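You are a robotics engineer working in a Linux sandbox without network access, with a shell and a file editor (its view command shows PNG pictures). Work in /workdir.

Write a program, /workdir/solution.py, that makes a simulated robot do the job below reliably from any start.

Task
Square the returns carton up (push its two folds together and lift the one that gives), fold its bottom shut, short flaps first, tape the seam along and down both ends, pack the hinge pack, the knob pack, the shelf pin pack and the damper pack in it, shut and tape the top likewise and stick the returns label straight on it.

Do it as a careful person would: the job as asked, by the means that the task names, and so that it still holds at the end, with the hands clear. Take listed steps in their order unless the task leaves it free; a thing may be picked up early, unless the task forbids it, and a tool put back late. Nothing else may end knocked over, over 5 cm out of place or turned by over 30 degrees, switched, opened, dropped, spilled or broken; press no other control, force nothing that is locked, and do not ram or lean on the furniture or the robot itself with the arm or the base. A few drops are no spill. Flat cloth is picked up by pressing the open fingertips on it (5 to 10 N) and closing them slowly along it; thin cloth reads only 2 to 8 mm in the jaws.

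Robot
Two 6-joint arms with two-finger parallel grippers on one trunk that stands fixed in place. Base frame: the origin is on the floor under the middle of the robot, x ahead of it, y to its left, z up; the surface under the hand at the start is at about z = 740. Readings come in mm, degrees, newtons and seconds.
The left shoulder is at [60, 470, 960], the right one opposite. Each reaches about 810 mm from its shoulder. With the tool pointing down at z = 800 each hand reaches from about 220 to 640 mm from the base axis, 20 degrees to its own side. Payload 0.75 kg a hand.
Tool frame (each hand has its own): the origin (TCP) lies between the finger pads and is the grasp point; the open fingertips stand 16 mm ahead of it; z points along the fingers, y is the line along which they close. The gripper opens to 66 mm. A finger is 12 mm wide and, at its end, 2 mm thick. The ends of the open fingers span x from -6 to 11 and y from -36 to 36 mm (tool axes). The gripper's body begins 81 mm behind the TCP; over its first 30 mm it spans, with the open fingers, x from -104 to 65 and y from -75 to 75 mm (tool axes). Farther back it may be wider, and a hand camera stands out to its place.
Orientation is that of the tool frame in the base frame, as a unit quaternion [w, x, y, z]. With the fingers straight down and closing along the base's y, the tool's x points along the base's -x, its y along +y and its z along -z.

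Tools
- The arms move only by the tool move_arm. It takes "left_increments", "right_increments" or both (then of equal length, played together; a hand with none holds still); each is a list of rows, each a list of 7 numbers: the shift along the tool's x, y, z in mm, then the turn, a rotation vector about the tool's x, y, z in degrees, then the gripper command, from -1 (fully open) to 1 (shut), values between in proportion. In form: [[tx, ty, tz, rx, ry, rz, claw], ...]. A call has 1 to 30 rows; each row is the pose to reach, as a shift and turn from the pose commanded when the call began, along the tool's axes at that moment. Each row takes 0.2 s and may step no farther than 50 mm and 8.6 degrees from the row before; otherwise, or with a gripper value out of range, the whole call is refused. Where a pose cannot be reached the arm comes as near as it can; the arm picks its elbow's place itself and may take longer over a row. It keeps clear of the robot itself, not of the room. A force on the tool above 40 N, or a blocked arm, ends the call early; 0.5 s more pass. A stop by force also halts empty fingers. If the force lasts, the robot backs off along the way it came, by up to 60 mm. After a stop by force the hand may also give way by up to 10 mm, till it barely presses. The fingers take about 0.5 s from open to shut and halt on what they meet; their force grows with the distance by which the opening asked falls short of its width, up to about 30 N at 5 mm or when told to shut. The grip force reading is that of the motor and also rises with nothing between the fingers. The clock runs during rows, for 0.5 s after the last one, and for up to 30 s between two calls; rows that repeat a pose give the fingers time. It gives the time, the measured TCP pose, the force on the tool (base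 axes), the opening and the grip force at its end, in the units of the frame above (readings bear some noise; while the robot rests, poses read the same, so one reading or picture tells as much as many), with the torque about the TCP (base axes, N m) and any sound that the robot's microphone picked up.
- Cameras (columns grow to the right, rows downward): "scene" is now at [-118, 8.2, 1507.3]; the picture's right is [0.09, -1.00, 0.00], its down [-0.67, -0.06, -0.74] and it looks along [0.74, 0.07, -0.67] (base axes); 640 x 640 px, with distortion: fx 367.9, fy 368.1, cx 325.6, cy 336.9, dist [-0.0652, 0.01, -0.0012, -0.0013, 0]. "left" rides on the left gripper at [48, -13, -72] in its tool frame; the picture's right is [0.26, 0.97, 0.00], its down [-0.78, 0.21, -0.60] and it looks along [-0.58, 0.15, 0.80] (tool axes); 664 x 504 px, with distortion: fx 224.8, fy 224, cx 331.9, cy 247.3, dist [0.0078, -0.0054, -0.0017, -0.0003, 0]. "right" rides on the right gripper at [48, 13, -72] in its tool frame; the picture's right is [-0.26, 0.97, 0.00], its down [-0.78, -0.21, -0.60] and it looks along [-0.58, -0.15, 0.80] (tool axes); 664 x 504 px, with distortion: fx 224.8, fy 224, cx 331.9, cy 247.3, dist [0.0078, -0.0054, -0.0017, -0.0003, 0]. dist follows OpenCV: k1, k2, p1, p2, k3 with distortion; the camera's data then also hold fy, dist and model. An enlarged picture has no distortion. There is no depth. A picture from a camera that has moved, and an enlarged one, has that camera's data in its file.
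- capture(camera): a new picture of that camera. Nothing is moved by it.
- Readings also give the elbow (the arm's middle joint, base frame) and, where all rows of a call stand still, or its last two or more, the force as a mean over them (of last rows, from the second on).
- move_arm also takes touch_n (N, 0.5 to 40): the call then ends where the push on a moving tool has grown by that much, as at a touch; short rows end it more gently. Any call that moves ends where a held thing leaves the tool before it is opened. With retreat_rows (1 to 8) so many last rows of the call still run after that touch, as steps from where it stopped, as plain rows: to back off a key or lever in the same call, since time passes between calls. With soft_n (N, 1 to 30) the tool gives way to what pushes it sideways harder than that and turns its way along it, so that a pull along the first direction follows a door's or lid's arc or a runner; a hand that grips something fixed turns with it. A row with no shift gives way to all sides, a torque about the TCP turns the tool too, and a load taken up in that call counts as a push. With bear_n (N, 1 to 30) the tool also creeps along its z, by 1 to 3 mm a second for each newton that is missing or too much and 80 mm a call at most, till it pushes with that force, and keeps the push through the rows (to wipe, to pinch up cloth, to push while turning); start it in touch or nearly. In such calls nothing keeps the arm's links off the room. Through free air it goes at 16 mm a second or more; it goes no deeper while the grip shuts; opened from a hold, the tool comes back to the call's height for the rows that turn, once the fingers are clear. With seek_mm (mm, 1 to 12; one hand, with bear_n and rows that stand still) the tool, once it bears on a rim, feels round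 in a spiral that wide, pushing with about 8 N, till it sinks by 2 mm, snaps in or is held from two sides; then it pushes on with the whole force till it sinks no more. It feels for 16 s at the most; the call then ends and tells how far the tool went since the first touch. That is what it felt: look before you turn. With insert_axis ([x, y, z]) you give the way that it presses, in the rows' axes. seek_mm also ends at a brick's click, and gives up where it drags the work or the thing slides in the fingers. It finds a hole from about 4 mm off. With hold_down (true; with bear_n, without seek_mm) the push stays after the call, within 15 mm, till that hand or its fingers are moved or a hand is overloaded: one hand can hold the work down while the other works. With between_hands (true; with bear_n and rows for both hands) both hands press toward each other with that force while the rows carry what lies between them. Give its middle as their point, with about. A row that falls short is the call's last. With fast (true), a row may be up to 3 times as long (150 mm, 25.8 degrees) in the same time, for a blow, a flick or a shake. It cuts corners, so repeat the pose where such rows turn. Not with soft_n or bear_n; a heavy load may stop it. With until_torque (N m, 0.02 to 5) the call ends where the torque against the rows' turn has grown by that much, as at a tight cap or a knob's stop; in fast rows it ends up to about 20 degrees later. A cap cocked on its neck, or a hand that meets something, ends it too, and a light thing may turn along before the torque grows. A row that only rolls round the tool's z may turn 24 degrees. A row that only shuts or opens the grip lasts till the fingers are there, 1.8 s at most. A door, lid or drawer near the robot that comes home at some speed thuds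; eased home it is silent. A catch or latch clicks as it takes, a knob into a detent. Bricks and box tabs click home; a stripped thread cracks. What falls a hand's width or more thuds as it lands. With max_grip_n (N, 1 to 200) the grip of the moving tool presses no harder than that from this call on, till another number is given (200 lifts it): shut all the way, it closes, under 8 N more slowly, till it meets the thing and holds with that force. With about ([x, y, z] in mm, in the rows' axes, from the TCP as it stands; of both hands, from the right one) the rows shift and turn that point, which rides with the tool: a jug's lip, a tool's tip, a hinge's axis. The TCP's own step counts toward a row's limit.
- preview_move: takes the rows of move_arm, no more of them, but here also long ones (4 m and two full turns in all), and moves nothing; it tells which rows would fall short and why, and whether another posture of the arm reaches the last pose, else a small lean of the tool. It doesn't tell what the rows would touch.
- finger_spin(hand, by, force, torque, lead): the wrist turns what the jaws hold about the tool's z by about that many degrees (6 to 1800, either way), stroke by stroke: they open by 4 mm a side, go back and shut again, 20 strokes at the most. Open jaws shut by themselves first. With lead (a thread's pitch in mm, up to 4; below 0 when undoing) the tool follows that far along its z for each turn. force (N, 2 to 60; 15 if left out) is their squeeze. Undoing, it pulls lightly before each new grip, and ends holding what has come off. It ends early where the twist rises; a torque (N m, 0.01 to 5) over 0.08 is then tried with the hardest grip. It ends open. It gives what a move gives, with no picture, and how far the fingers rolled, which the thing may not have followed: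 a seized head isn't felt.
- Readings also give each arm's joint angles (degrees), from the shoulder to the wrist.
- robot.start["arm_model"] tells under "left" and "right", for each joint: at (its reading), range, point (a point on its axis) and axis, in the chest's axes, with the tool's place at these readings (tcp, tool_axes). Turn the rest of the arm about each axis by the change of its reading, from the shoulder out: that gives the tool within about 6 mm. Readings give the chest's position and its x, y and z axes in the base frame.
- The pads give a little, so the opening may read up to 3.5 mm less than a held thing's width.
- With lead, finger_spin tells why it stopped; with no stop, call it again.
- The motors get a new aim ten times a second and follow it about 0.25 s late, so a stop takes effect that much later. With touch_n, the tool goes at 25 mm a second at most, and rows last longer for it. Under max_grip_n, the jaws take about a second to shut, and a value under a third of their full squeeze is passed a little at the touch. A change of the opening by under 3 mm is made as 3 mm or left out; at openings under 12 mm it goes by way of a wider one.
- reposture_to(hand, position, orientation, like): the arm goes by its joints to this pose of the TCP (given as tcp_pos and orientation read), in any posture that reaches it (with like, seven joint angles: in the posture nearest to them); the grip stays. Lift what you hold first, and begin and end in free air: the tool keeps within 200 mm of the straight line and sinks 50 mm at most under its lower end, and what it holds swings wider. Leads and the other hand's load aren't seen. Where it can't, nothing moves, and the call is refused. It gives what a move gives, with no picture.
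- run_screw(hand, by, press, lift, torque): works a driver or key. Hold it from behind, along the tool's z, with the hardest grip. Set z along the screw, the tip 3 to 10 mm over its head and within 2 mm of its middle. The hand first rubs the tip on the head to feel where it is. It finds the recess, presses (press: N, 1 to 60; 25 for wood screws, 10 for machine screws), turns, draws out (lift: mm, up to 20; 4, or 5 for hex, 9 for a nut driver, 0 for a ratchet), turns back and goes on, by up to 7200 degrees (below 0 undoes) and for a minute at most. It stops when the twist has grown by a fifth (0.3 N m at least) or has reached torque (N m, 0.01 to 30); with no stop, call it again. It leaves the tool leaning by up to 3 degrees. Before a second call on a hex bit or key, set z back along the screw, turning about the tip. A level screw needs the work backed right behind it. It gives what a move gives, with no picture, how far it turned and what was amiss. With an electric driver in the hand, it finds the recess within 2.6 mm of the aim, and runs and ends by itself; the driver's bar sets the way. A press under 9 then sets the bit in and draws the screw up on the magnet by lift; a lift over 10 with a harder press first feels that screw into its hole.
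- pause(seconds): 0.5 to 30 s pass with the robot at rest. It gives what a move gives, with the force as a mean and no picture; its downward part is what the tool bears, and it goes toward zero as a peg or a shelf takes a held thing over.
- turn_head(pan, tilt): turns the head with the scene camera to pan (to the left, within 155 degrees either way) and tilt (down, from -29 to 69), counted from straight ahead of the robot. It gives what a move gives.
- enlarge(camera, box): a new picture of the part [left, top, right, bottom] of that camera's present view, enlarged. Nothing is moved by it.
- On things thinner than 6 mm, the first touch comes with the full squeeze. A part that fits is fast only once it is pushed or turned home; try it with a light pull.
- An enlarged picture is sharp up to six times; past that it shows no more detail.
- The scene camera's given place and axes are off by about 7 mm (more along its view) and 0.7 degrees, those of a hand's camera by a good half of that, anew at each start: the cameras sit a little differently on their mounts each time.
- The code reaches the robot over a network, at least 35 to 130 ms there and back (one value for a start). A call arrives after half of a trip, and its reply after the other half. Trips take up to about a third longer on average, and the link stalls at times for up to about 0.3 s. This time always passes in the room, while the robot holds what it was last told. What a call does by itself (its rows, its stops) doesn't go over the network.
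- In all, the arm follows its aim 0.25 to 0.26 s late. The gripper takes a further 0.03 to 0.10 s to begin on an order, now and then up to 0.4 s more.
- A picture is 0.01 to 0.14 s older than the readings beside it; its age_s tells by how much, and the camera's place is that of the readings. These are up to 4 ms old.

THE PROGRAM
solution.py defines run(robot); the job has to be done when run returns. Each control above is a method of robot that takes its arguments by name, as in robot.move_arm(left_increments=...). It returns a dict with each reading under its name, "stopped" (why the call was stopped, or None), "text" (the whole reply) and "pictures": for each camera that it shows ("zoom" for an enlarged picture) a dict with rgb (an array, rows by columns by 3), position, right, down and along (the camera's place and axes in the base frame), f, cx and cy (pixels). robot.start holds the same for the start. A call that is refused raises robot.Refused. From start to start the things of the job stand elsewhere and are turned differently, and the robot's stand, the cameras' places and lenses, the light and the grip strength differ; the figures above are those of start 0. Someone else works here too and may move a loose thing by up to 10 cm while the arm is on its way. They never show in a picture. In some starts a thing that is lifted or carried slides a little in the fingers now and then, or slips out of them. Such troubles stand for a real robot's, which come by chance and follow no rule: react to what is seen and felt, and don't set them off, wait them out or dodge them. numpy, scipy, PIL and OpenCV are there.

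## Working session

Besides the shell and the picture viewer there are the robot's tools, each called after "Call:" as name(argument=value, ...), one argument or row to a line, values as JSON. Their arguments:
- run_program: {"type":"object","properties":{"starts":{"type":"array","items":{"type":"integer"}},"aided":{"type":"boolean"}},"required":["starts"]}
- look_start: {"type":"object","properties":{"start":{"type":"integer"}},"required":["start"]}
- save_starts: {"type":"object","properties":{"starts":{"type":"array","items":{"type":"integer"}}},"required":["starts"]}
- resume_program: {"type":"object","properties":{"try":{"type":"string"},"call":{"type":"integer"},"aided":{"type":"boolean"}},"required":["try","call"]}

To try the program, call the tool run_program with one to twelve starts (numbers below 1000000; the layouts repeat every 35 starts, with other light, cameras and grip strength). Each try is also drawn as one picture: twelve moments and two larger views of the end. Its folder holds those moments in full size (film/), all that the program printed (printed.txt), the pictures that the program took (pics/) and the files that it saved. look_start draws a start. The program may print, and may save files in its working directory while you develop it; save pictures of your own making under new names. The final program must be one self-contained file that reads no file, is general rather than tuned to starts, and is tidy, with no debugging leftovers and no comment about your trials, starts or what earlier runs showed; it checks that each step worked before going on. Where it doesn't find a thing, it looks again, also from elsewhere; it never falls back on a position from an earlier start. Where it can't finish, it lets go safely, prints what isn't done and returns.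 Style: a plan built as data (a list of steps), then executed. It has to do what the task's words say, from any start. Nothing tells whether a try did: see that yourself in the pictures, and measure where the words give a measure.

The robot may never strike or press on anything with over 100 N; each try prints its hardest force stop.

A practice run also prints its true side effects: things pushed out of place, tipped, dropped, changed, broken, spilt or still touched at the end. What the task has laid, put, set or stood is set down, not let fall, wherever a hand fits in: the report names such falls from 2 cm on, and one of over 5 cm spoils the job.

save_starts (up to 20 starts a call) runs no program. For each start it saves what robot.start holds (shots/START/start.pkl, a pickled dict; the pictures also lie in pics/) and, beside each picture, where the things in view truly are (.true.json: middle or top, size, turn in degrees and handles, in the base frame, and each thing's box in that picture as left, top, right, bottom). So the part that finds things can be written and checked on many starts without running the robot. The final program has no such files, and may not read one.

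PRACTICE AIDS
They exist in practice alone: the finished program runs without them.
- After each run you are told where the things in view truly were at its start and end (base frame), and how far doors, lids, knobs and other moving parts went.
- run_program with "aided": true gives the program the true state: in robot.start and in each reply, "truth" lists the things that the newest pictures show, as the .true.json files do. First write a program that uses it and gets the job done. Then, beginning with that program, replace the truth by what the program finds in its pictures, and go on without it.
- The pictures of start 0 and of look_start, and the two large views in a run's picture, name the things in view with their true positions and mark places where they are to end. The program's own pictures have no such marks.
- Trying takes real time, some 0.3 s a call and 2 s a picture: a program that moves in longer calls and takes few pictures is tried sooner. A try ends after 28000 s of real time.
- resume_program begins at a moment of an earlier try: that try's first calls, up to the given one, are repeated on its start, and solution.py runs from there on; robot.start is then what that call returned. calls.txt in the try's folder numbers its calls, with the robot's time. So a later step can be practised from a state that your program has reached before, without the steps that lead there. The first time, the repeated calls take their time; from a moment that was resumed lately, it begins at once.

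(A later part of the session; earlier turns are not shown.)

```bash
cd /workdir && cat prog/60_carry.py
```

```text
# ------------------------------------------------------------ carrying packs

ENDS = {"left": -1, "right": 1}  # the end of the carton at which each hand works
PILES = {  # for each pack: where it goes along the carton, and the pack under it
    "hinge pack": (-46, None), "knob pack": (55, None),
    "shelf pin pack": (-40, "hinge pack"), "damper pack": (53, "knob pack"),
}
PACK_GRIP = 15


def both(rig, way, **options):
    """Moves both hands at once; way(end) gives the waypoints for the hand at that end."""
    rig.move(**{hand: way(end) for hand, end in ENDS.items()}, **options)


def take_stations(job, way):
    """Brings each hand through free air to the first of its waypoints at the carton."""
    for hand, end in ENDS.items():
        first, *rest = way(end)
        job.rig.travel(hand, first, rest)
    job.check_carton()


def leaning(degrees):
    """A tool that points down and by so much toward +x, with its housing on the upper side."""
    return turn(-degrees * Y) @ np.diag([-1., 1, -1])


def in_order(cost, *choices):
    """All combinations of the choices, the cheapest first."""
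    return sorted(product(*choices), key=lambda choice: cost(*choice))


def pack_opening(name):
    return min(PACKS[name][1][1] + 16, OPEN)


def feel_level(rig, hand, pose):
    """By how much the fingertips are higher than in this pose when they rest on what is under them."""
    for depth in (2.5, 5, 7.5, 10):
        rig.move(speed=60, dwell=1, **{hand: pose - depth * Z})
        height = (rig.arms[hand].pose @ TIP - pose @ TIP)[2]
        if height > 1.8 - depth:
            return height
    raise Trouble(f"the {hand} hand feels nothing under it")


def drag(rig, opening, force=7, **ways):
    """Slides a thing over the table under the fingertips of one or both hands; each goes from one pose to another."""
    for hand in sorted(set(HANDS) - set(ways)):
        rig.travel(hand, REST)
    slides, exits = {}, {}
    for hand, (touch, end) in ways.items():
        rig.travel(hand, touch + 50 * Z, [touch, end], opening=opening)
        rig.move(**{hand: touch + 10 * Z})
        level = feel_level(rig, hand, touch) * Z
        pull = force * (.4 * (end.p - touch.p) / max(norm(end.p - touch.p), 20) - Z)
        slides[hand], exits[hand] = [Press(touch + level, -force * Z), Press(end + level, pull)], [end + level, end + 60 * Z]
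    rig.move(speed=70, **slides)
    rig.move(speed=100, **exits)


class Lift:
    """A way for a hand to take a pack: the tool's pose in the pack's frame, and the pose it comes from."""

    def __init__(self, job, hand, name, hold, above):
        self.job, self.hand, self.name, self.hold, self.above = job, hand, name, hold, above

    def room(self, poses):
        balls = LOADS[self.name][2]
        return self.job.rig.room_for(self.hand, poses, [self.name], pack_opening(self.name),
                                     np.c_[self.hold.inverse @ balls[:, :3], balls[:, 3]])


def lifts(job, hand, name):
    """The ways for a hand to take a pack, the plainest first."""
    place, size = job.places[name], PACKS[name][1]
    for flip, lean, offset, slant in in_order(
            lambda flip, lean, offset, slant: abs(lean - 5) + 1.5 * abs(offset) + 9 * slant,
            (0, 180), (-30, -15, 0, 8, 16, 24, 32, 42), (0, -10, 10, -20, 20), (0, 1)):
        hold = placing(3 * X, (offset, 0, size[2] / 2 - 7), turn(flip * Z) @ leaning(lean))
        grasp = place @ hold
        lift = Lift(job, hand, name, hold, grasp + 25 * Z - 60 * grasp.R[:, 2] if slant else grasp + 60 * Z)
        if (job.rig.room_for(hand, [lift.above, grasp], [name], pack_opening(name)) > 3
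                and lift.room([grasp + 5 * Z, lift.above]) > 3):
            yield lift


def plan_carry(job, hand, name, goals, height, tilts=(0,)):
    """The plainest way for a hand to take a pack and set it down, from a height, on one of the goals."""
    for lift in lifts(job, hand, name):
        for goal in (goal.slid((0, 0, flip)) for goal in goals for flip in (0, 180)):
            down = goal @ lift.hold
            for over in (down.swung(-tilt * X, goal.p) + (height + tilt) * Z for tilt in tilts):
                if lift.room([over, down + 30 * Z, down + 8 * Z]) > 6:
                    return lift, goal, over
    return None


def carry(job, lift, goal, over):
    """Takes a pack and sets it down."""
    rig, hand, name, hold = job.rig, lift.hand, lift.name, lift.hold
    arm, before, width = rig.arms[hand], job.places[name], PACKS[name][1][1]
    rig.travel(other_hand(hand), REST)
    rig.travel(hand, lift.above, [before @ hold], opening=pack_opening(name))
    now = job.find(name, rig.look(hand))
    if apart(before, now, 180) > 16 or apart(arm.target, lift.above) > 1:
        raise Trouble(f"the {name} has been moved")
    rig.move(speed=90, dwell=1, **{hand: before @ hold + (now.p - before.p)})
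    rig.grip(PACK_GRIP, **{hand: 0})
    if abs(rig.width(hand) - width) > 8:
        raise Trouble(f"the fingers have missed the {name}")
    job.note_held(hand, name, hold)
    rig.move(speed=100, **{hand: [arm.target + 8 * Z, lift.above]})
    rig.travel(hand, over, [goal @ hold + 30 * Z, goal @ hold])
    if rig.width(hand) < width - 12:
        raise Trouble(f"the {name} has slipped out")
    set_down(job, hand, goal)


def set_down(job, hand, goal):
    """Lowers the held pack on to its goal, lets go and rises again."""
    rig, (name, hold) = job.rig, job.held[hand]
    over, down = rig.arms[hand].target, goal @ hold
    rig.move(speed=110, dwell=1, **{hand: [down + 30 * Z, down + 2 * Z]})
    job.note_empty(hand)
    rig.grip(**{hand: pack_opening(name)})
    job.note(name, goal)
    rig.move(**{hand: [down + 30 * Z, over]})


def footprint(name, pose):
    return pose @ LOADS[name][2][:, :3]


def work_area(job):
    """The room that the carton and the low parts of the hands will need."""
    return [(job.spots["bench"] + TABLE * Z, (290, 225, 200)), (job.spots["taping"] + TABLE * Z, (310, 240, 200)),
            (job.spots["turning"] @ Pose((100, 0, TABLE)), (560, 380, 200))]


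def others_than(job, name):
    return [box for key, boxes in job.rig.obstacles.items() if key not in (name, "table", *job.packed) for box in boxes]


def free_places(job, name, xs, ys, yaws, area=()):
    """Poses for a pack that are well clear of all else, and outside an area."""
    others = others_than(job, name)
    places = (Pose((x, y, TABLE + PACKS[name][1][2] / 2), turn(yaw * Z)) for y, x, yaw in product(ys, xs, yaws))
    return [pose for pose in places if gap_to(area, footprint(name, pose)) > 6 and gap_to(others, footprint(name, pose)) > 17]


def plan_drag(job, name):
    """A way to slide a pack that cannot be gripped toward the left arm: the hand, and its first and last pose."""
    rig, place, others = job.rig, job.places[name], others_than(job, name)
    outline = footprint(name, place)
    shifts = [length * vec(cos(way), sin(way), 0) for length in (60, 120, 180, 240) for way in range(0, 360, 12)]
    for shift in sorted(shifts, key=lambda shift: norm((place.p + shift)[:2] - (400, 200)) + norm(shift) / 3)[:50]:
        if gap_to(others, np.vstack([outline + shift * k / 8 for k in range(1, 9)])) < min(gap_to(others, outline), 8):
            continue
        for (hand, arm), lean in product(rig.arms.items(), (30, 40, 50)):
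            heading = angle_of(*(place.p - arm.shoulder)[:2])
            top = place.p + (PACKS[name][1][2] / 2 + 3) * Z
            touch = placing(TIP, top - 4 * unit(shift), turn(heading * Z) @ leaning(lean))
            if rig.room_for(hand, [touch + 50 * Z, touch, touch + shift, touch + shift + 60 * Z], [name], 22) > 5:
                return hand, touch, touch + shift
    return None


def park(job, names):
    """Carries one of these packs out of the work area, makes room for it there, or brings it nearer to the left arm."""
    ready = [name for name in names if next(lifts(job, "left", name), None)]
    for name in ready and ready + [name for name in PACKS if name not in (*names, *job.parked, *job.packed)]:
        goals = free_places(job, name, range(295, 520, 15), range(305, 140, -15), (-90, -45, 0), work_area(job))
        way = plan_carry(job, "left", name, goals, 60)
        if way:
            carry(job, *way)
            job.parked.add(name)
            return job.find(name, job.rig.look("left"))
    for name in names:
        goals = free_places(job, name, range(280, 420, 20), range(120, -1, -20), (20, 55, 90))
        way = plan_carry(job, "right", name, [goal for goal in goals if apart(goal, job.places[name], 1) > 50], 60)
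        if way:
            carry(job, *way)
            return job.find(name, job.rig.look("right"))
        way = plan_drag(job, name)
        if way:
            hand, touch, end = way
            drag(job.rig, 22, **{hand: (touch, end)})
            job.note(name, job.places[name] + (end.p - touch.p))
            return job.find(name, job.rig.look(hand))
    raise Unreachable(f"there is no way to move the {names[0]} aside")


def make_room(job):
    """Moves the packs that lie where the carton is to go, or where they could not be fetched from then."""
    for _ in range(4 * len(PACKS)):
        flat = job.carton
        job.note_carton(Carton(job.spots["bench"], lower=90))
        names = [name for name in PACKS if gap_to(work_area(job), footprint(name, job.places[name])) < 0
                 or name not in job.parked and not next(lifts(job, "left", name), None)]
        job.note_carton(flat)
        if not names:
            return
        park(job, sorted(names, key=lambda name: -job.places[name].p[1]))
    raise Trouble("packs still lie in the way")


def pack(job, name):
    rig, (along, under), (colour, size) = job.rig, PILES[name], PACKS[name]
    seat = Pose((along, 0, 5 - HEIGHT / 2 + size[2] / 2 + (PACKS[under][1][2] if under else 0)))
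    for _ in range(3):
        way = plan_carry(job, "left", name, [job.see_carton().pose @ seat], 178 - seat.p[2], tilts=(0, 12, 24))
        if way:
            break
        park(job, [name])
    else:
        raise Unreachable(f"there is no way to put the {name} in the carton")
    carry(job, *way)
    job.packed[name] = seat
    inside = rig.look("left").silhouette([job.carton.pose @ block((0, 0, 0), (LENGTH, WIDTH, HEIGHT))])
    if np.sum(rig.last_view.mask(colour)[inside]) < 150:
        del job.packed[name]
        raise Trouble(f"the {name} is not to be seen in the carton")
```

```bash
cd /workdir && cat prog/70_carton.py
```

```text
# ------------------------------------------------------- erecting the carton

NEAR, FAR = -1, 1  # the carton's long sides


def from_end(end, pitch, roll=0):
    """A tool that comes from one end of the carton, pointing down by `pitch`; with no roll its housing is below."""
    up = vec(-end * sin(pitch), 0, cos(pitch))
    return axes((-end * cos(pitch), 0, -sin(pitch)), x=up * cos(roll) - Y * sin(roll))


def see_lying(job):
    return job.see_carton(*(job.carton.but(corner=corner) for corner in (FLAT, 35, 65, 90)))


class Squaring:
    """Where the hands go to square a carton that lies on its front wall."""

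    def __init__(self, carton):
        self.carton, self.along = carton, carton.pose.R[:, 0]
        fold = carton.pose.p - self.along * (LENGTH + WIDTH * cos(carton.corner)) / 2
        self.base = Pose((*fold[:2], TABLE), turn(carton.pose.yaw * Z))
        self.stop = self.base @ placing(TIP, -5 * X, leaning(23))  # the left hand at the fold that stays down

    def lifter(self, corner):
        """The right hand at the fold that gives."""
        return self.base @ placing(TIP, (LENGTH + 8 + WIDTH * cos(corner), 0, WIDTH * sin(corner) - 4), axes(-Z, x=X))

    def backing(self, corner):
        """The left hand at the wall that has come up."""
        tip = self.base @ vec(51.4 * cos(corner) / sin(corner) - 6, 0, 55)
        return placing(TIP, tip, turn(min(self.base.yaw, -85) * Z) @ leaning(60))

    def push(self, corner):
        """The force that bends the four creases."""
        return self.along * min(16, 300 * (LENGTH + WIDTH * cos(corner)) / (LENGTH * WIDTH * sin(corner)))

    def opened(self, corner):
        shift = self.along * WIDTH / 2 * (cos(corner) - cos(self.carton.corner))
        return self.carton.but(pose=self.carton.pose + shift, corner=corner)

    def room(self, job):
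        """How far the carton and the hands keep from all else."""
        rig, aside = job.rig, 20 * self.along
        return min(gap_to(others_than(job, "carton"), np.vstack(self.carton.shape)),
                   rig.room_for("left", [self.stop - aside + 45 * Z, self.stop - aside, self.stop + 2 * aside],
                                ["carton", "table"], 40),
                   rig.room_for("left", [self.backing(62), self.backing(115)], ["carton"], 40),
                   rig.room_for("right", [self.lifter(FLAT) + aside, self.lifter(115)], ["carton", "table"], 50))


def draw_near(job):
    """Slides and turns the flat carton to where both hands have room at its folds; the left hand helps if it can."""
    def touch(pose, along, lean):
        return placing(TIP, (*(pose @ (along * X))[:2], TABLE + 10 + along / 50 + lean / 12), turn(-1.5 * lean * Z) @ leaning(lean))

    middle = Pose(job.spots["turning"] @ (X * WIDTH / 2), LYING)
    places = (middle + (x, y, 0) for x, y in in_order(np.hypot, range(-48, 37, 12), range(-60, 37, 12)))
    goal = max(places, key=lambda place: min(Squaring(job.carton.but(pose=place)).room(job), 25))
    for _ in range(5):
        pose = job.see_carton().pose
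        askew = abs(pose.yaw - goal.yaw) > 6
        if not askew and apart(pose, goal) < (50 if Squaring(job.carton).room(job) > 10 else 18):
            return
        left = [touch(place, -140, 40) for place in (pose, goal)]
        if askew and job.rig.room_for("left", [left[0] + 50 * Z, *left], ["carton", "table"], 30) > 5:
            drag(job.rig, 30, left=left, right=[touch(place, 140, 0) for place in (pose, goal)])
        else:
            drag(job.rig, OPEN, right=[touch(place, 0, 0) + 3 * Z for place in (pose, goal)])
    raise Trouble("the flat carton does not come along")


def square_up(job):
    """Pushes the two folds together, lifts the one that gives, and bends the walls a little past square."""
    rig, carton = job.rig, see_lying(job)
    work = Squaring(carton)
    along, stop, lifter, backing, push, opened = work.along, work.stop, work.lifter, work.backing, work.push, work.opened
    first = min(max(carton.corner, FLAT), 62)
    beside = {"left": stop - 14 * along, "right": lifter(first) + 20 * along}
    for hand, opening in (("left", 40), ("right", 50)):
        rig.travel(hand, beside[hand] + 45 * Z, [beside[hand]], opening=opening)
    if apart(job.see_carton().pose, carton.pose) > 12:
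        raise Trouble("the carton has been moved")
    rig.move(speed=100, left=beside["left"] + 6 * Z, right=beside["right"] + 4 * Z)
    stop += (feel_level(rig, "left", beside["left"]) + 1) * Z
    level = feel_level(rig, "right", beside["right"] - 2 * Z) * Z if first < 5 else 0 * Z
    rig.move(speed=60, left=[stop - 14 * along, stop], right=[beside["right"] + level, lifter(first) + level])
    for corners, speed, dwell in (([first], 50, 2), ([4, 7, 12], 15, 0), ([18, 22, 26, 30, 35, 42, 50, 62], 50, 0)):
        corners = [max(corner, first) for corner in corners]
        rig.move(speed=speed, dwell=dwell, left=[Press(stop, .8 * push(corner)) for corner in corners],
                 right=[Press(lifter(corner) + level, -push(corner)) for corner in corners])
    rig.move(speed=80, left=stop - 10 * along + 5 * Z, right=lifter(62))
    if job.see_carton(opened(62), opened(FLAT)).corner < 40:
        raise Trouble("the fold has not come up")
    rig.move(opening=40 if work.base.yaw < -80 else 14, left=[backing(90), backing(62)])
    corners = np.linspace(62, 112, 7)
    rig.move(speed=70, dwell=12, left=[Press(backing(corner), 1.4 * push(corner)) for corner in corners],
             right=[Press(lifter(corner), -1.4 * push(corner)) for corner in corners])
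    corners = np.linspace(112, 90, 4)
    rig.move(speed=70, left=[backing(corner) - 6 * along for corner in corners],
             right=[lifter(corner) + 3 * along for corner in corners])
    if abs(job.see_carton(opened(90)).corner - 90) > 15:
        raise Trouble("the carton has not come square")


def swing_over(job, hands, poses, force):
    """Lifts the carton between the hands, takes it through the poses and sets it down on the bench."""
    rig = job.rig
    end = Pose((*job.spots["bench"].p[:2], poses[-1].p[2]), poses[-1].R)
    lifted = [pose + 15 * Z for pose in poses + [end]]

    def clamp(pose, side):
        return Press(hands(pose, side), -side * force * pose.R[:, 0])

    both(rig, lambda side: [hands(poses[0], side), clamp(poses[0], side)], speed=60, dwell=2)
    both(rig, lambda side: [clamp(pose, side) for pose in lifted], speed=110)
    both(rig, lambda side: clamp(end, side), speed=40)
    both(rig, lambda side: hands(end, side), speed=40)
    both(rig, lambda side: hands(end, side) + 55 * side * end.R[:, 0], speed=90)


def stand_up(job):
    """Clamps the squared carton by its end walls and stands it on its top flaps."""
    if not job.carton.lying:
        return
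    if apart(job.rig.right.target, Squaring(job.carton).lifter(90)) > 60:
        square_up(job)
    rig, start, spot = job.rig, job.carton.pose, job.spots["turning"]

    def hands(pose, end):
        return pose @ placing(TIP, (end * END, 34, 20), from_end(end, 0))

    poses = []
    for tilt in range(0, 91, 10):
        slid = start.slid(np.r_[(spot.p - start.p)[:2], spot.yaw - start.yaw] * min(tilt / 60, 1))
        height = TABLE + SIDE * cos(tilt) + (HEIGHT / 2 + FLAP) * sin(tilt)
        poses.append(Pose((*slid.p[:2], height), slid.R @ turn(-tilt * X)))
    rig.grip(right=0)
    rig.move(left=rig.left.target - 30 * start.R[:, 0] + 60 * Z)
    rig.travel("left", hands(start, -1) - 30 * start.R[:, 0], [hands(pose, -1) for pose in poses], opening=OPEN)
    rig.move(left=hands(start, -1) - 6 * start.R[:, 0],
             right=[start @ placing(TIP, (END + 2, 68, 12), axes((-1, -1, 0), x=Z)), hands(start, 1) + 34 * Z])
    rig.move(speed=40, opening=OPEN, right=hands(start, 1))
    swing_over(job, hands, poses, 9)
    job.see_carton(Carton(job.spots["bench"], 82), hands=HANDS)


def turn_over(job):
    """Turns the carton upright: the left hand is the pivot, the right one rolls it."""
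    rig, carton = job.rig, job.see_carton()
    start = carton.pose

    def hands(pose, end):
        R = pose.R @ from_end(1, 16 * pose.R[2, 2]) if end > 0 else start.R @ from_end(-1, 20, 180)
        return placing(TIP, pose @ vec(end * (END + 1), 0, -18), R)

    poses = [Pose((*start.p[:2], TABLE + SIDE * sin(tilt) + max((HEIGHT / 2 + FLAP) * cos(tilt), -TOP * cos(tilt))),
                  start.R @ turn(tilt * X)) for tilt in range(0, 181, 10)]
    rig.grip(left=0, right=OPEN)
    take_stations(job, lambda end: [hands(start, end) + 40 * end * start.R[:, 0]] + [hands(pose, end) for pose in poses])
    swing_over(job, hands, poses, 10)
    job.see_carton(Carton(job.spots["bench"], 180 - carton.corner, lower=90), hands=HANDS)


def shove(job, spot):
    """Slides the carton to a spot, with the open fingers on two opposite corners."""
    rig = job.rig

    def at_corner(pose, end, gap=0, force=0):
        out = end * vec(cos(25), -sin(25), 0)
        tip = end * vec(END - OPEN / 2 * sin(25), OPEN / 2 * cos(25) - SIDE, 0) + 20 * Z + (gap + 2) * out
        return Press(pose @ placing(TIP, tip, turn(-25 * Z) @ from_end(end, pitches[end], 180)),
                     -force * end * pose.R @ vec(cos(35), -sin(35), 0))

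    def way(end):
        return [at_corner(start, end, 40), *(at_corner(pose, end) for pose in poses), at_corner(goal.pose, end, 50)]

    def room(hand, pitch):
        pitches[ENDS[hand]] = pitch
        return min(rig.room_for(hand, way(ENDS[hand]), ["carton", *job.packed], OPEN), 20)

    job.see_carton()
    for _ in range(3):
        start, goal, pitches = job.carton.pose, job.carton.but(pose=job.spots[spot]), {}
        poses = [start.toward(goal.pose, k / 6) for k in range(7)]
        for hand, end in ENDS.items():
            pitches[end] = max((25, 15, 35, 45, 55), key=lambda pitch: room(hand, pitch))
        rig.grip(left=OPEN, right=OPEN)
        take_stations(job, way)
        force = 6 if job.packed else 3
        both(rig, lambda end: at_corner(start, end, 0, force), speed=60)
        both(rig, lambda end: [at_corner(pose, end, 0, force) for pose in poses], speed=100)
        both(rig, lambda end: at_corner(goal.pose, end, 50), speed=80)
        if apart(job.see_carton(goal, hands=HANDS).pose, goal.pose) < 25:
            return
    raise Trouble("the carton does not slide to where it should")


# --------------------------------------------------------------------- flaps

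def on_flap(pose, out, fold, R, reach, gap, force):
    """Fingertips, with the rotation R, on the flap at the side `out` of the carton, when it is folded so far."""
    hinge = out * (LENGTH / 2, WIDTH / 2, 0) + Z * (HEIGHT / 2 - CARD * abs(out[0]))
    normal = out * cos(fold) + Z * sin(fold)
    tip = hinge + reach * (Z * cos(fold) - out * sin(fold)) + (CARD + gap) * normal
    return Press(pose @ placing(TIP, tip, R), -force * pose.R @ normal)


def fold_short_flaps(job):
    """Pushes both short flaps in, half way first and then flat."""
    rig = job.rig

    def pushing(end, fold, force=0, gap=0):
        return on_flap(job.carton.pose, end * X, fold, from_end(end, min(fold, 72)), 48, gap, force)

    job.see_carton()
    rig.grip(left=OPEN, right=OPEN)
    take_stations(job, lambda end: [pushing(end, 0, gap=35), pushing(end, 45), pushing(end, 95)])
    both(rig, lambda end: [pushing(end, 0), pushing(end, 5, 4)], speed=50, dwell=2)
    both(rig, lambda end: [pushing(end, fold, 7) for fold in range(15, 66, 10)], speed=70)
    both(rig, lambda end: [pushing(end, 45), pushing(end, 15)])
    job.see_carton(job.carton.but(upper=vec(0, 30, 0, 30)))
    both(rig, lambda end: [pushing(end, fold, 5 * (fold > 40)) for fold in range(20, 96, 15)], speed=80, dwell=4)
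    both(rig, lambda end: [pushing(end, fold) for fold in (80, 60, 40)] + [pushing(end, 30, gap=70)], speed=110)
    if job.see_carton(job.carton.but(upper=vec(0, 50, 0, 50)), job.carton.but(upper=0), hands=HANDS).upper[1::2].min() < 20:
        raise Trouble("a short flap still stands up")


def crease_long_flap(job, side):
    """Each hand holds its short flap down with one finger and rolls the other finger over the long flap."""
    rig, pose = job.rig, job.carton.pose

    def fork(end, along, height, roll=0, force=0, opening=OPEN):
        R = from_end(end, 31, roll * side)
        finger = TIP - end * side * Y * (opening / 2 + 1)
        return Press(pose @ placing(finger, (end * along, side * 33, HEIGHT / 2 + height), R), -force * Z, finger)

    def way_in(end):
        return [fork(end, 175, 45), fork(end, 135, 45), fork(end, 102, 30)]

    def rolled(end, rolls, opening=OPEN):
        return [fork(end, 92, -roll / 40, roll, 12, opening) for roll in rolls]

    rig.grip(10, left=OPEN, right=OPEN)
    take_stations(job, lambda end: way_in(end) + rolled(end, (0, 45, 90)))
    both(rig, way_in, speed=100)
    both(rig, lambda end: [fork(end, 95, 12, force=3), *rolled(end, [0])], speed=50)
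    both(rig, lambda end: rolled(end, range(15, 91, 15)), speed=80)
    both(rig, lambda end: rolled(end, [90], 30), speed=12, opening=30)
    rig.call("pause", seconds=6)
    both(rig, lambda end: rolled(end, [90]), speed=15, opening=OPEN)
    both(rig, lambda end: rolled(end, (75, 60)) + [fork(end, 92, 0, 60), fork(end, 135, 12, 60), fork(end, 175, 35, 60)],
         speed=80)
    flaps = np.maximum(job.carton.upper, vec(42 * (side == NEAR), 86, 42 * (side == FAR), 86))
    if job.see_carton(job.carton.but(upper=flaps), job.carton, hands=HANDS).upper[1 + side] < 22:
        raise Trouble("the long flap still stands up")


def press_long_flaps(job):
    """Presses both long flaps shut, so that they stay low enough for one hand to hold."""
    rig, pose = job.rig, job.carton.pose

    def pressing(end, fold, force=0, gap=0):
        R = turn(8 * (end > 0) * Z) @ from_end(end, 42, 180)
        return on_flap(pose @ Pose(6 * end * X), -end * Y, fold, R, 62, gap + 2.4, force)

    rig.grip(left=0, right=0)
    take_stations(job, lambda end: [pressing(end, 42, gap=15) + 50 * Z + 40 * end * pose.R[:, 0], pressing(end, 90)])
    both(rig, lambda end: [pressing(end, 42, gap=25)])
    both(rig, lambda end: [pressing(end, 42, 1.5)] + [pressing(end, fold, 3.5) for fold in range(50, 91, 8)], speed=60)
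    rig.call("pause", seconds=5)
    height = max((pose.inverse @ arm.pose @ TIP)[2] for arm in rig.arms.values())
    both(rig, lambda end: [pressing(end, fold) for fold in (75, 60, 45)]
         + [pressing(end, 40) + 40 * Z, pressing(end, 40) + 40 * Z + 130 * end * pose.R[:, 0]], speed=110)
    job.see_carton(job.carton.but(upper=vec(52, 89, 52, 89)), hands=HANDS)
    if height > TOP + 14:
        raise Trouble("the long flaps do not go flat")
```

```bash
cd /workdir && cat prog/80_tape.py prog/90_plan.py
```

```text
# ---------------------------------------------------------------------- tape

GRIP_POINT = vec(3, 0, 4)  # where the gun's handle lies between the pads


def gun_hold(lean):
    """The tool's pose in the gun's frame, leaning back along the handle."""
    return placing(GRIP_POINT, (-182, HANDLE_AT[1], -8), leaning(lean) @ turn(180 * Z))


def take_gun(job):
    """Lifts the gun by its handle, lets it settle in the fingers and sees how it then lies there."""
    rig, home = job.rig, job.find("tape gun")
    hold = max(map(gun_hold, (28, 36, 44, 20)), key=lambda hold: np.isfinite(
        rig.room_for("right", [home @ hold + 120 * Z, home @ hold])))
    rig.travel("right", home @ hold + 80 * Z, [home @ hold], opening=44)
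    above = rig.right.target
    if apart(job.find("tape gun", rig.look("right")), home) > 30 or apart(rig.right.target, above) > 1:
        raise Trouble("the tape gun has been moved")
    grasp = job.places["tape gun"] @ hold
    rig.move(speed=80, dwell=1, right=[grasp + 60 * Z, grasp])
    rig.grip(right=0)
    if abs(rig.width("right") - HANDLE[1]) > 6:
        raise Trouble("the right hand has missed the tape gun's handle")
    job.note_held("right", "tape gun", hold)
    rig.move(speed=80, dwell=3, right=grasp + 120 * Z)
    rig.grip(15, right=0)
    rig.call("pause", seconds=1)
    rig.grip(right=0)
    see_gun_in_hand(job)


def see_gun_in_hand(job):
    rig, hold = job.rig, gun_hold(48)
    views = [rig.look(at=rig.right.pose @ hold.inverse @ ROLL_AT, span=450), rig.look("right")]

    def sights(change):
        gun = rig.right.pose @ hold.nudged(change).inverse
        return [(view, moved(gun, shape), colour) for view in views
                for shape, colour in ((GUN_SHAPE, "warm"), (GUN_REDS, "red"))]

    change, edges, _ = fit_outlines(sights, (6, 1, 5, 1.5, 12, 4), (40, 24, 12, 6, 3))
    if edges < 50:
        raise Trouble("the tape gun does not lie in the hand as it should")
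    job.note_held("right", "tape gun", hold.nudged(change))


def put_gun_back(job):
    rig, home = job.rig, job.places["tape gun"]
    pose = home @ (gun_hold(35) - 8 * X)  # the gun slides forward as it lies down
    rig.travel("right", pose + 110 * Z, [pose])
    rig.move(speed=60, right=[pose + 45 * Z, pose])
    job.note_empty("right")
    rig.move(right=pose)
    rig.grip(right=44)
    job.note("tape gun", home)
    rig.move(right=pose + 90 * Z)


def roller(job, x, z, tilt, force=0 * X, y=0, pry=0):
    """The right hand with the gun's roller at a place on the carton.

    The long handle pries the jaws open and so turns in them; the hand makes up for it by the angle `pry`.
    """
    pose, hold = job.carton.pose, job.held["right"][1]
    tool = pose @ Pose((x, y, z), axes(-Y, x=cos(tilt) * X - sin(tilt) * Z)) @ hold
    way = np.sign(np.cross(hold.inverse.p, force @ pose.R.T @ tool.R)[2])
    return Press(tool @ Pose(R=turn(way * pry * Z)), pose.R @ force, hold.inverse.p)


def stroke(job, places, force, y=0, pressing=False):
    """Rolls tape on through places (x, z, tilt), and once more if it is not heard to come off the roll.

    Gives the angle by which the gun has pried.
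    """
    rig, clear, pry = job.rig, np.r_[-12 * unit(force)[::2], 0], 0
    silent = set(range(1, len(places)))
    for again in range(3):
        if again:
            rig.move(speed=70, right=[roller(job, *places[-1]), roller(job, *places[-1] + clear)])
        if again or not pressing:
            rig.move(speed=70, right=roller(job, *places[0] + clear))
            see_gun_in_hand(job)
            width = rig.width("right")
            rig.move(speed=40, right=[roller(job, *places[0] + clear, y=y), roller(job, *places[0], y=y)])
            rig.move(speed=40, right=roller(job, *places[0], force, y))
            pry = 9.5 * np.sqrt(np.clip(rig.width("right") - width - .25, 0, 2)) + 2 * again * bool(force[0])
        for k in range(1, len(places)):
            if force[2]:
                nose = job.held["right"][1].inverse.p
                places[:, 1] += .6 * np.clip((rig.right.pose @ nose - rig.right.target @ nose)[2], -8, 8)
            rig.heard = ""
            rig.move(speed=40, right=roller(job, *places[k], force, y, pry))
            silent -= {k} if "rip" in rig.heard else set()
        if not silent:
            break
    return pry


def run_gun(job):
    """Rolls the tape up the far end, along the seam and down the near end, while the left hand holds the flaps."""
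    rig, pose = job.rig, job.carton.pose
    end, top, tail = END + ROLLER, TOP + ROLLER, 7 if job.packed else -2
    on_seam = pose @ placing(TIP, (-76, 0, TOP), leaning(38))
    beside = pose @ placing(TIP, (-40, 60, TOP), axes((.5, -.87, -1.05), x=Z))
    rig.travel("left", on_seam + 75 * Z, [on_seam], opening=OPEN)
    job.check_carton()
    rig.move(speed=60, dwell=1, left=Press(on_seam, -16 * Z))
    if (pose.inverse @ rig.left.pose @ TIP)[2] > TOP + 10:
        raise Trouble("the flaps do not go flat")
    job.note_carton(job.carton.but(upper=90))

    rig.travel("right", roller(job, end + 35, 30, 98), [roller(job, 0, top, 75), roller(job, -end, 0, 38)])
    rig.move(left=Press(on_seam, pose.R @ (2, 0, -20)))
    stroke(job, vec((end, tail, 110), (end, 42, 106)), -7 * X, -3)
    rig.move(speed=60, right=[roller(job, end + 6, 44, 104), roller(job, end + 6, top + 12, 94)],
             left=Press(on_seam, -18 * Z))
    stroke(job, np.linspace((114, top, 80), (34, top, 78), 3), -9 * Z, 3)

    rig.move(speed=80, left=[on_seam, on_seam + pose.R @ (-20, 0, 50)])
    rig.travel("left", beside + 50 * Z, [beside], opening=0)
    rig.move(speed=60, left=[beside, Press(beside, -18 * Z)])
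    level = (pose.inverse @ rig.right.target @ job.held["right"][1].inverse).p[2]
    stroke(job, np.linspace((34, level, 78), (-116, level, 66), 4), -9 * Z, 3, pressing=True)
    rig.move(speed=60, right=[roller(job, -116, level + 8, 62), roller(job, -end - 12, level + 8, 40)],
             left=Press(beside, pose.R @ (-2, 0, -18)))
    pry = stroke(job, vec((-end, 33, 24), (-end, tail, 27)), 7 * X, 2)

    rig.heard = ""
    for tilt in (40, 46, 51, 56, 61):  # tips the blade into the tape
        if "snap" not in rig.heard:
            rig.move(speed=50, right=roller(job, -END - max(ROLLER, 29 * sin(tilt - 24.4)), tail, tilt, 6 * X, 2, pry))
    rig.move(speed=50, right=roller(job, -end - 10, tail, 50), left=Press(beside, -18 * Z))
    rig.move(speed=80, right=[roller(job, -end - 45, 10, 56), roller(job, -end - 45, 60, 60, y=-170)])
    rig.move(left=[beside, beside + pose.R @ (0, 40, 60)])


def check_tape(job):
    rig, pose = job.rig, job.see_carton().pose
    seam = [(x, y, TOP) for x in range(-114, 115, 6) for y in (-7, 7)]
    tails = {end: [(end * END, y, z) for z in range(22, 48, 5) for y in (-7, 7)] for end in ENDS.values()}
    near = rig.last_view
    rig.travel("right", pose @ Pose((190, -30, 60), axes((-.2, .3, -1), x=X)))
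    for part, view, points in (("seam", near, seam), ("near end", near, tails[-1]), ("far end", rig.look("right"), tails[1])):
        if view.shows("tape", pose @ points).mean() < .85:
            raise Trouble(f"the tape does not cover the {part}")


def tape(job):
    take_gun(job)
    job.see_carton()
    run_gun(job)
    put_gun_back(job)
    check_tape(job)


# --------------------------------------------------------------------- label

def dabbing(label, pitch):
    """Open fingertips that press a label down at its far end, in its middle and at its near end."""
    def at(x, height, force):
        return Press(label @ placing(TIP, (x, 0, height), from_end(1, pitch, 180)), -force * Z)

    return [at(40, 40, 0), *(at(x, *step) for x in (40, 0, -40) for step in ((15, 0), (2, 0), (0, 12), (2, 0), (15, 0))),
            at(-40, 50, 0)]


def label_ways(job):
    """The ways to bring the label to the carton: hand, hold, its poses at the feeder, goal, the other hand's poses."""
    rig, source = job.rig, job.places["label"]
    for hand, skew, pitch, side in product(HANDS, (0, 20), (27, 33, 40), (1, -1)):
        end = ENDS[hand]
        hold = placing((3, 0, 9), -48 * X, turn(skew * end * Z) @ axes((cos(pitch), 0, -sin(pitch)), x=side * end * Y))
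        way = [source @ (hold + shift) for shift in ((-35, 0, 15), (-20, 0, 0), (0, 0, 0), (-100, 0, 50))]
        for flap in (NEAR, FAR) if rig.room_for(hand, way, ["label"], 34) > 6 else ():
            goal = job.carton.pose @ Pose((0, 44 * flap, TOP), turn((90 + 90 * end) * Z))
            if rig.room_for(hand, [goal @ (hold + (28, 0, 85)), goal @ hold, goal @ (hold + (-110, 0, 45))], ["carton"], 0) > 6:
                for dabs in (dabbing(goal, pitch) for pitch in (72, 58, 44, 30)):
                    if rig.room_for(other_hand(hand), dabs, ["carton", *PACKS], 44) > 6:
                        yield hand, hold, way, goal, dabs


def make_way_for_label(job):
    """Moves the carton, if need be, so that a hand gets at both the label and the carton's top."""
    def will_do(pose):
        job.note_carton(carton.but(pose=pose))
        way = next(label_ways(job), None)
        job.note_carton(carton)
        return way is not None

    for _ in range(4):
        carton = job.see_carton()
        if will_do(carton.pose):
            return
        touch = placing(TIP, carton.pose.p + TOP * Z, leaning(0))
        for x, y in in_order(np.hypot, range(-60, 61, 30), range(-200, 41, 40)):
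            shift, pose = vec(x, y, 0), carton.pose + (x, y, 0)
            if (gap_to(others_than(job, "carton"), np.vstack(carton.but(pose=pose).shape)) > 30
                    and all(will_do(pose + off) for off in (0 * X, 12 * X, -12 * X, 12 * Y, -12 * Y))):
                drag(job.rig, OPEN, 12, right=(touch, touch + shift))
                job.note_carton(carton.but(pose=pose))
                break
        else:
            shove(job, "bench")
    raise Trouble("no hand can bring the label to the carton")


def see_label(job, near):
    """The label's pose, if it is seen about there; fingers may hide its first half."""
    view = job.rig.look(at=near.p, span=330)
    change, edges, _ = fit_outlines(lambda x: [(view, moved(near.slid(x), LABEL_SHAPE), "white")],
                                    (15, 15, 10), (40, 20, 8, 3))
    pose = near.slid(change)
    white = view.shows("white", pose @ [(x, y, 0) for x in range(10, 51, 10) for y in range(-30, 31, 10)])
    return pose if edges > 25 and white.mean() > .6 else None


def peel_label(job):
    """Draws the label off its feeder."""
    rig = job.rig
    for hand in HANDS:
        rig.travel(hand, REST)
    source = job.find("label")
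    make_way_for_label(job)
    hand, hold, way, *job.label_goal = next(label_ways(job))
    rig.travel(other_hand(hand), REST)
    rig.travel(hand, way[0], way[1:], opening=34)
    if apart(see_label(job, source) or Pose(), source) > 12:
        raise Trouble("the label feeder has been moved")
    rig.move(speed=40, **{hand: way[1:3]})
    rig.grip(**{hand: 0})
    job.note_held(hand, "label", hold)
    rig.move(speed=35, **{hand: way[3]})


def stick_label(job):
    """Lays the label on a long flap, far end first, and has the other hand press it on."""
    rig = job.rig
    if not job.held:
        peel_label(job)
    (hand, (_, hold)), = job.held.items()
    other, (goal, dabs) = other_hand(hand), job.label_goal
    rig.travel(hand, goal @ (hold + (28, 0, 85)), [goal @ hold, goal @ (hold + (-110, 0, 45))])
    rig.move(speed=60, **{hand: goal @ hold + 10 * Z})
    seen = see_label(job, goal + 2 * Z)
    job.note_empty(hand)
    if not seen:
        raise Trouble("the label is not in the fingers")
    hold = seen.inverse @ (goal + 2 * Z) @ hold
    rig.move(speed=40, **{hand: [goal @ hold + 10 * Z, goal @ hold + 4 * Z]})

    rig.travel(other, dabs[0], dabs[1:], opening=44)
    rig.move(speed=50, **{other: dabs[1:4]})
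    rig.grip(**{hand: 10})
    rig.move(speed=30, **{hand: goal @ (hold + (-30, 0, 10))})
    rig.move(**{hand: goal @ (hold + (-110, 0, 45))})
    for part in (dabs[4:9], dabs[9:14], dabs[14:]):
        rig.move(speed=70, dwell=1, **{other: part})
    for hand in (other, hand):
        rig.travel(hand, REST)
    seen = see_label(job, goal)
    if not seen or abs(wrap(seen.yaw - job.see_carton().pose.yaw, 180)) > 6:
        raise Trouble("the label does not lie straight on the carton")
# ------------------------------------------------------------------ the plan

def clear_hands(job):
    """Puts down what the hands hold and takes the arms out of the way."""
    rig = job.rig
    for hand, arm in rig.arms.items():
        name, hold = job.held.get(hand, (None, None))
        if name != "label" and rig.width(hand) < 10:
            job.note_empty(hand)
        away = arm.target - 40 * arm.target.R[:, 2] + 25 * Z
        if hand not in job.held and rig.clearance(hand, arm.goal)[0] < 15 and np.isfinite(rig.room_for(hand, [arm.target, away])):
            rig.move(speed=80, opening=max(arm.opening, min(rig.width(hand) + 14, OPEN)), **{hand: [arm.target, away]})
    for hand, (name, hold) in list(job.held.items()):
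        if name == "tape gun":
            put_gun_back(job)
        elif name in PACKS:
            rig.travel(hand, job.places[name] @ hold + 60 * Z)
            set_down(job, hand, job.places[name])
    for hand in HANDS:
        rig.travel(hand, REST)
        rig.relax(hand)


def look_again(job):
    """Finds the things anew, as they may have slipped or been moved."""
    if job.spots:
        for name in set(LOOKS) - set(job.packed) - {"label"}:
            job.find(name)
        carton = job.carton
        job.see_carton(carton, *[carton.but(corner=FLAT), carton.but(corner=50), Carton(job.spots["bench"])] * carton.lying)


def closing(end):
    return [
        (f"fold the short flaps of the {end} in", fold_short_flaps),
        (f"fold the far long flap of the {end} over them", crease_long_flap, FAR),
        (f"fold the near long flap of the {end} over them", crease_long_flap, NEAR),
        (f"press the {end} shut", press_long_flaps),
        (f"turn the {end}'s seam toward the tape gun", shove, "taping"),
        (f"tape the {end}", tape),
    ]


PLAN = [  # what is done, the function that does and checks it, and its arguments
    ("look the table over", survey),
    ("make room for the carton", make_room),
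    ("draw the flat carton within reach", draw_near),
    ("square the carton up", square_up),
    ("stand it bottom up", stand_up),
    *closing("bottom"),
    ("slide it to where it can be turned over", shove, "turning"),
    ("turn it upright", turn_over),
    *[(f"pack the {name}", pack, name) for name in PACKS],
    *closing("top"),
    ("stick the label on", stick_label),
    ("take the hands away", clear_hands),
]
ATTEMPTS = 4


def carry_out(job, title, action, *arguments):
    """Does one step, anew after trouble; tells whether it worked."""
    for _ in range(ATTEMPTS):
        try:
            action(job, *arguments)
            return True
        except (Trouble, job.rig.robot.Refused) as trouble:
            print(f"{title}: {trouble}")
        try:
            clear_hands(job)
            look_again(job)
        except (Trouble, job.rig.robot.Refused) as trouble:
            print(f"letting go: {trouble}")
    return False


def run(robot):
    job = Job(robot)
    for number, step in enumerate(PLAN):
        if not carry_out(job, *step):
            print("Not done:", "; ".join(title for title, *_ in PLAN[number:]))
            return
    print("Done.")
```

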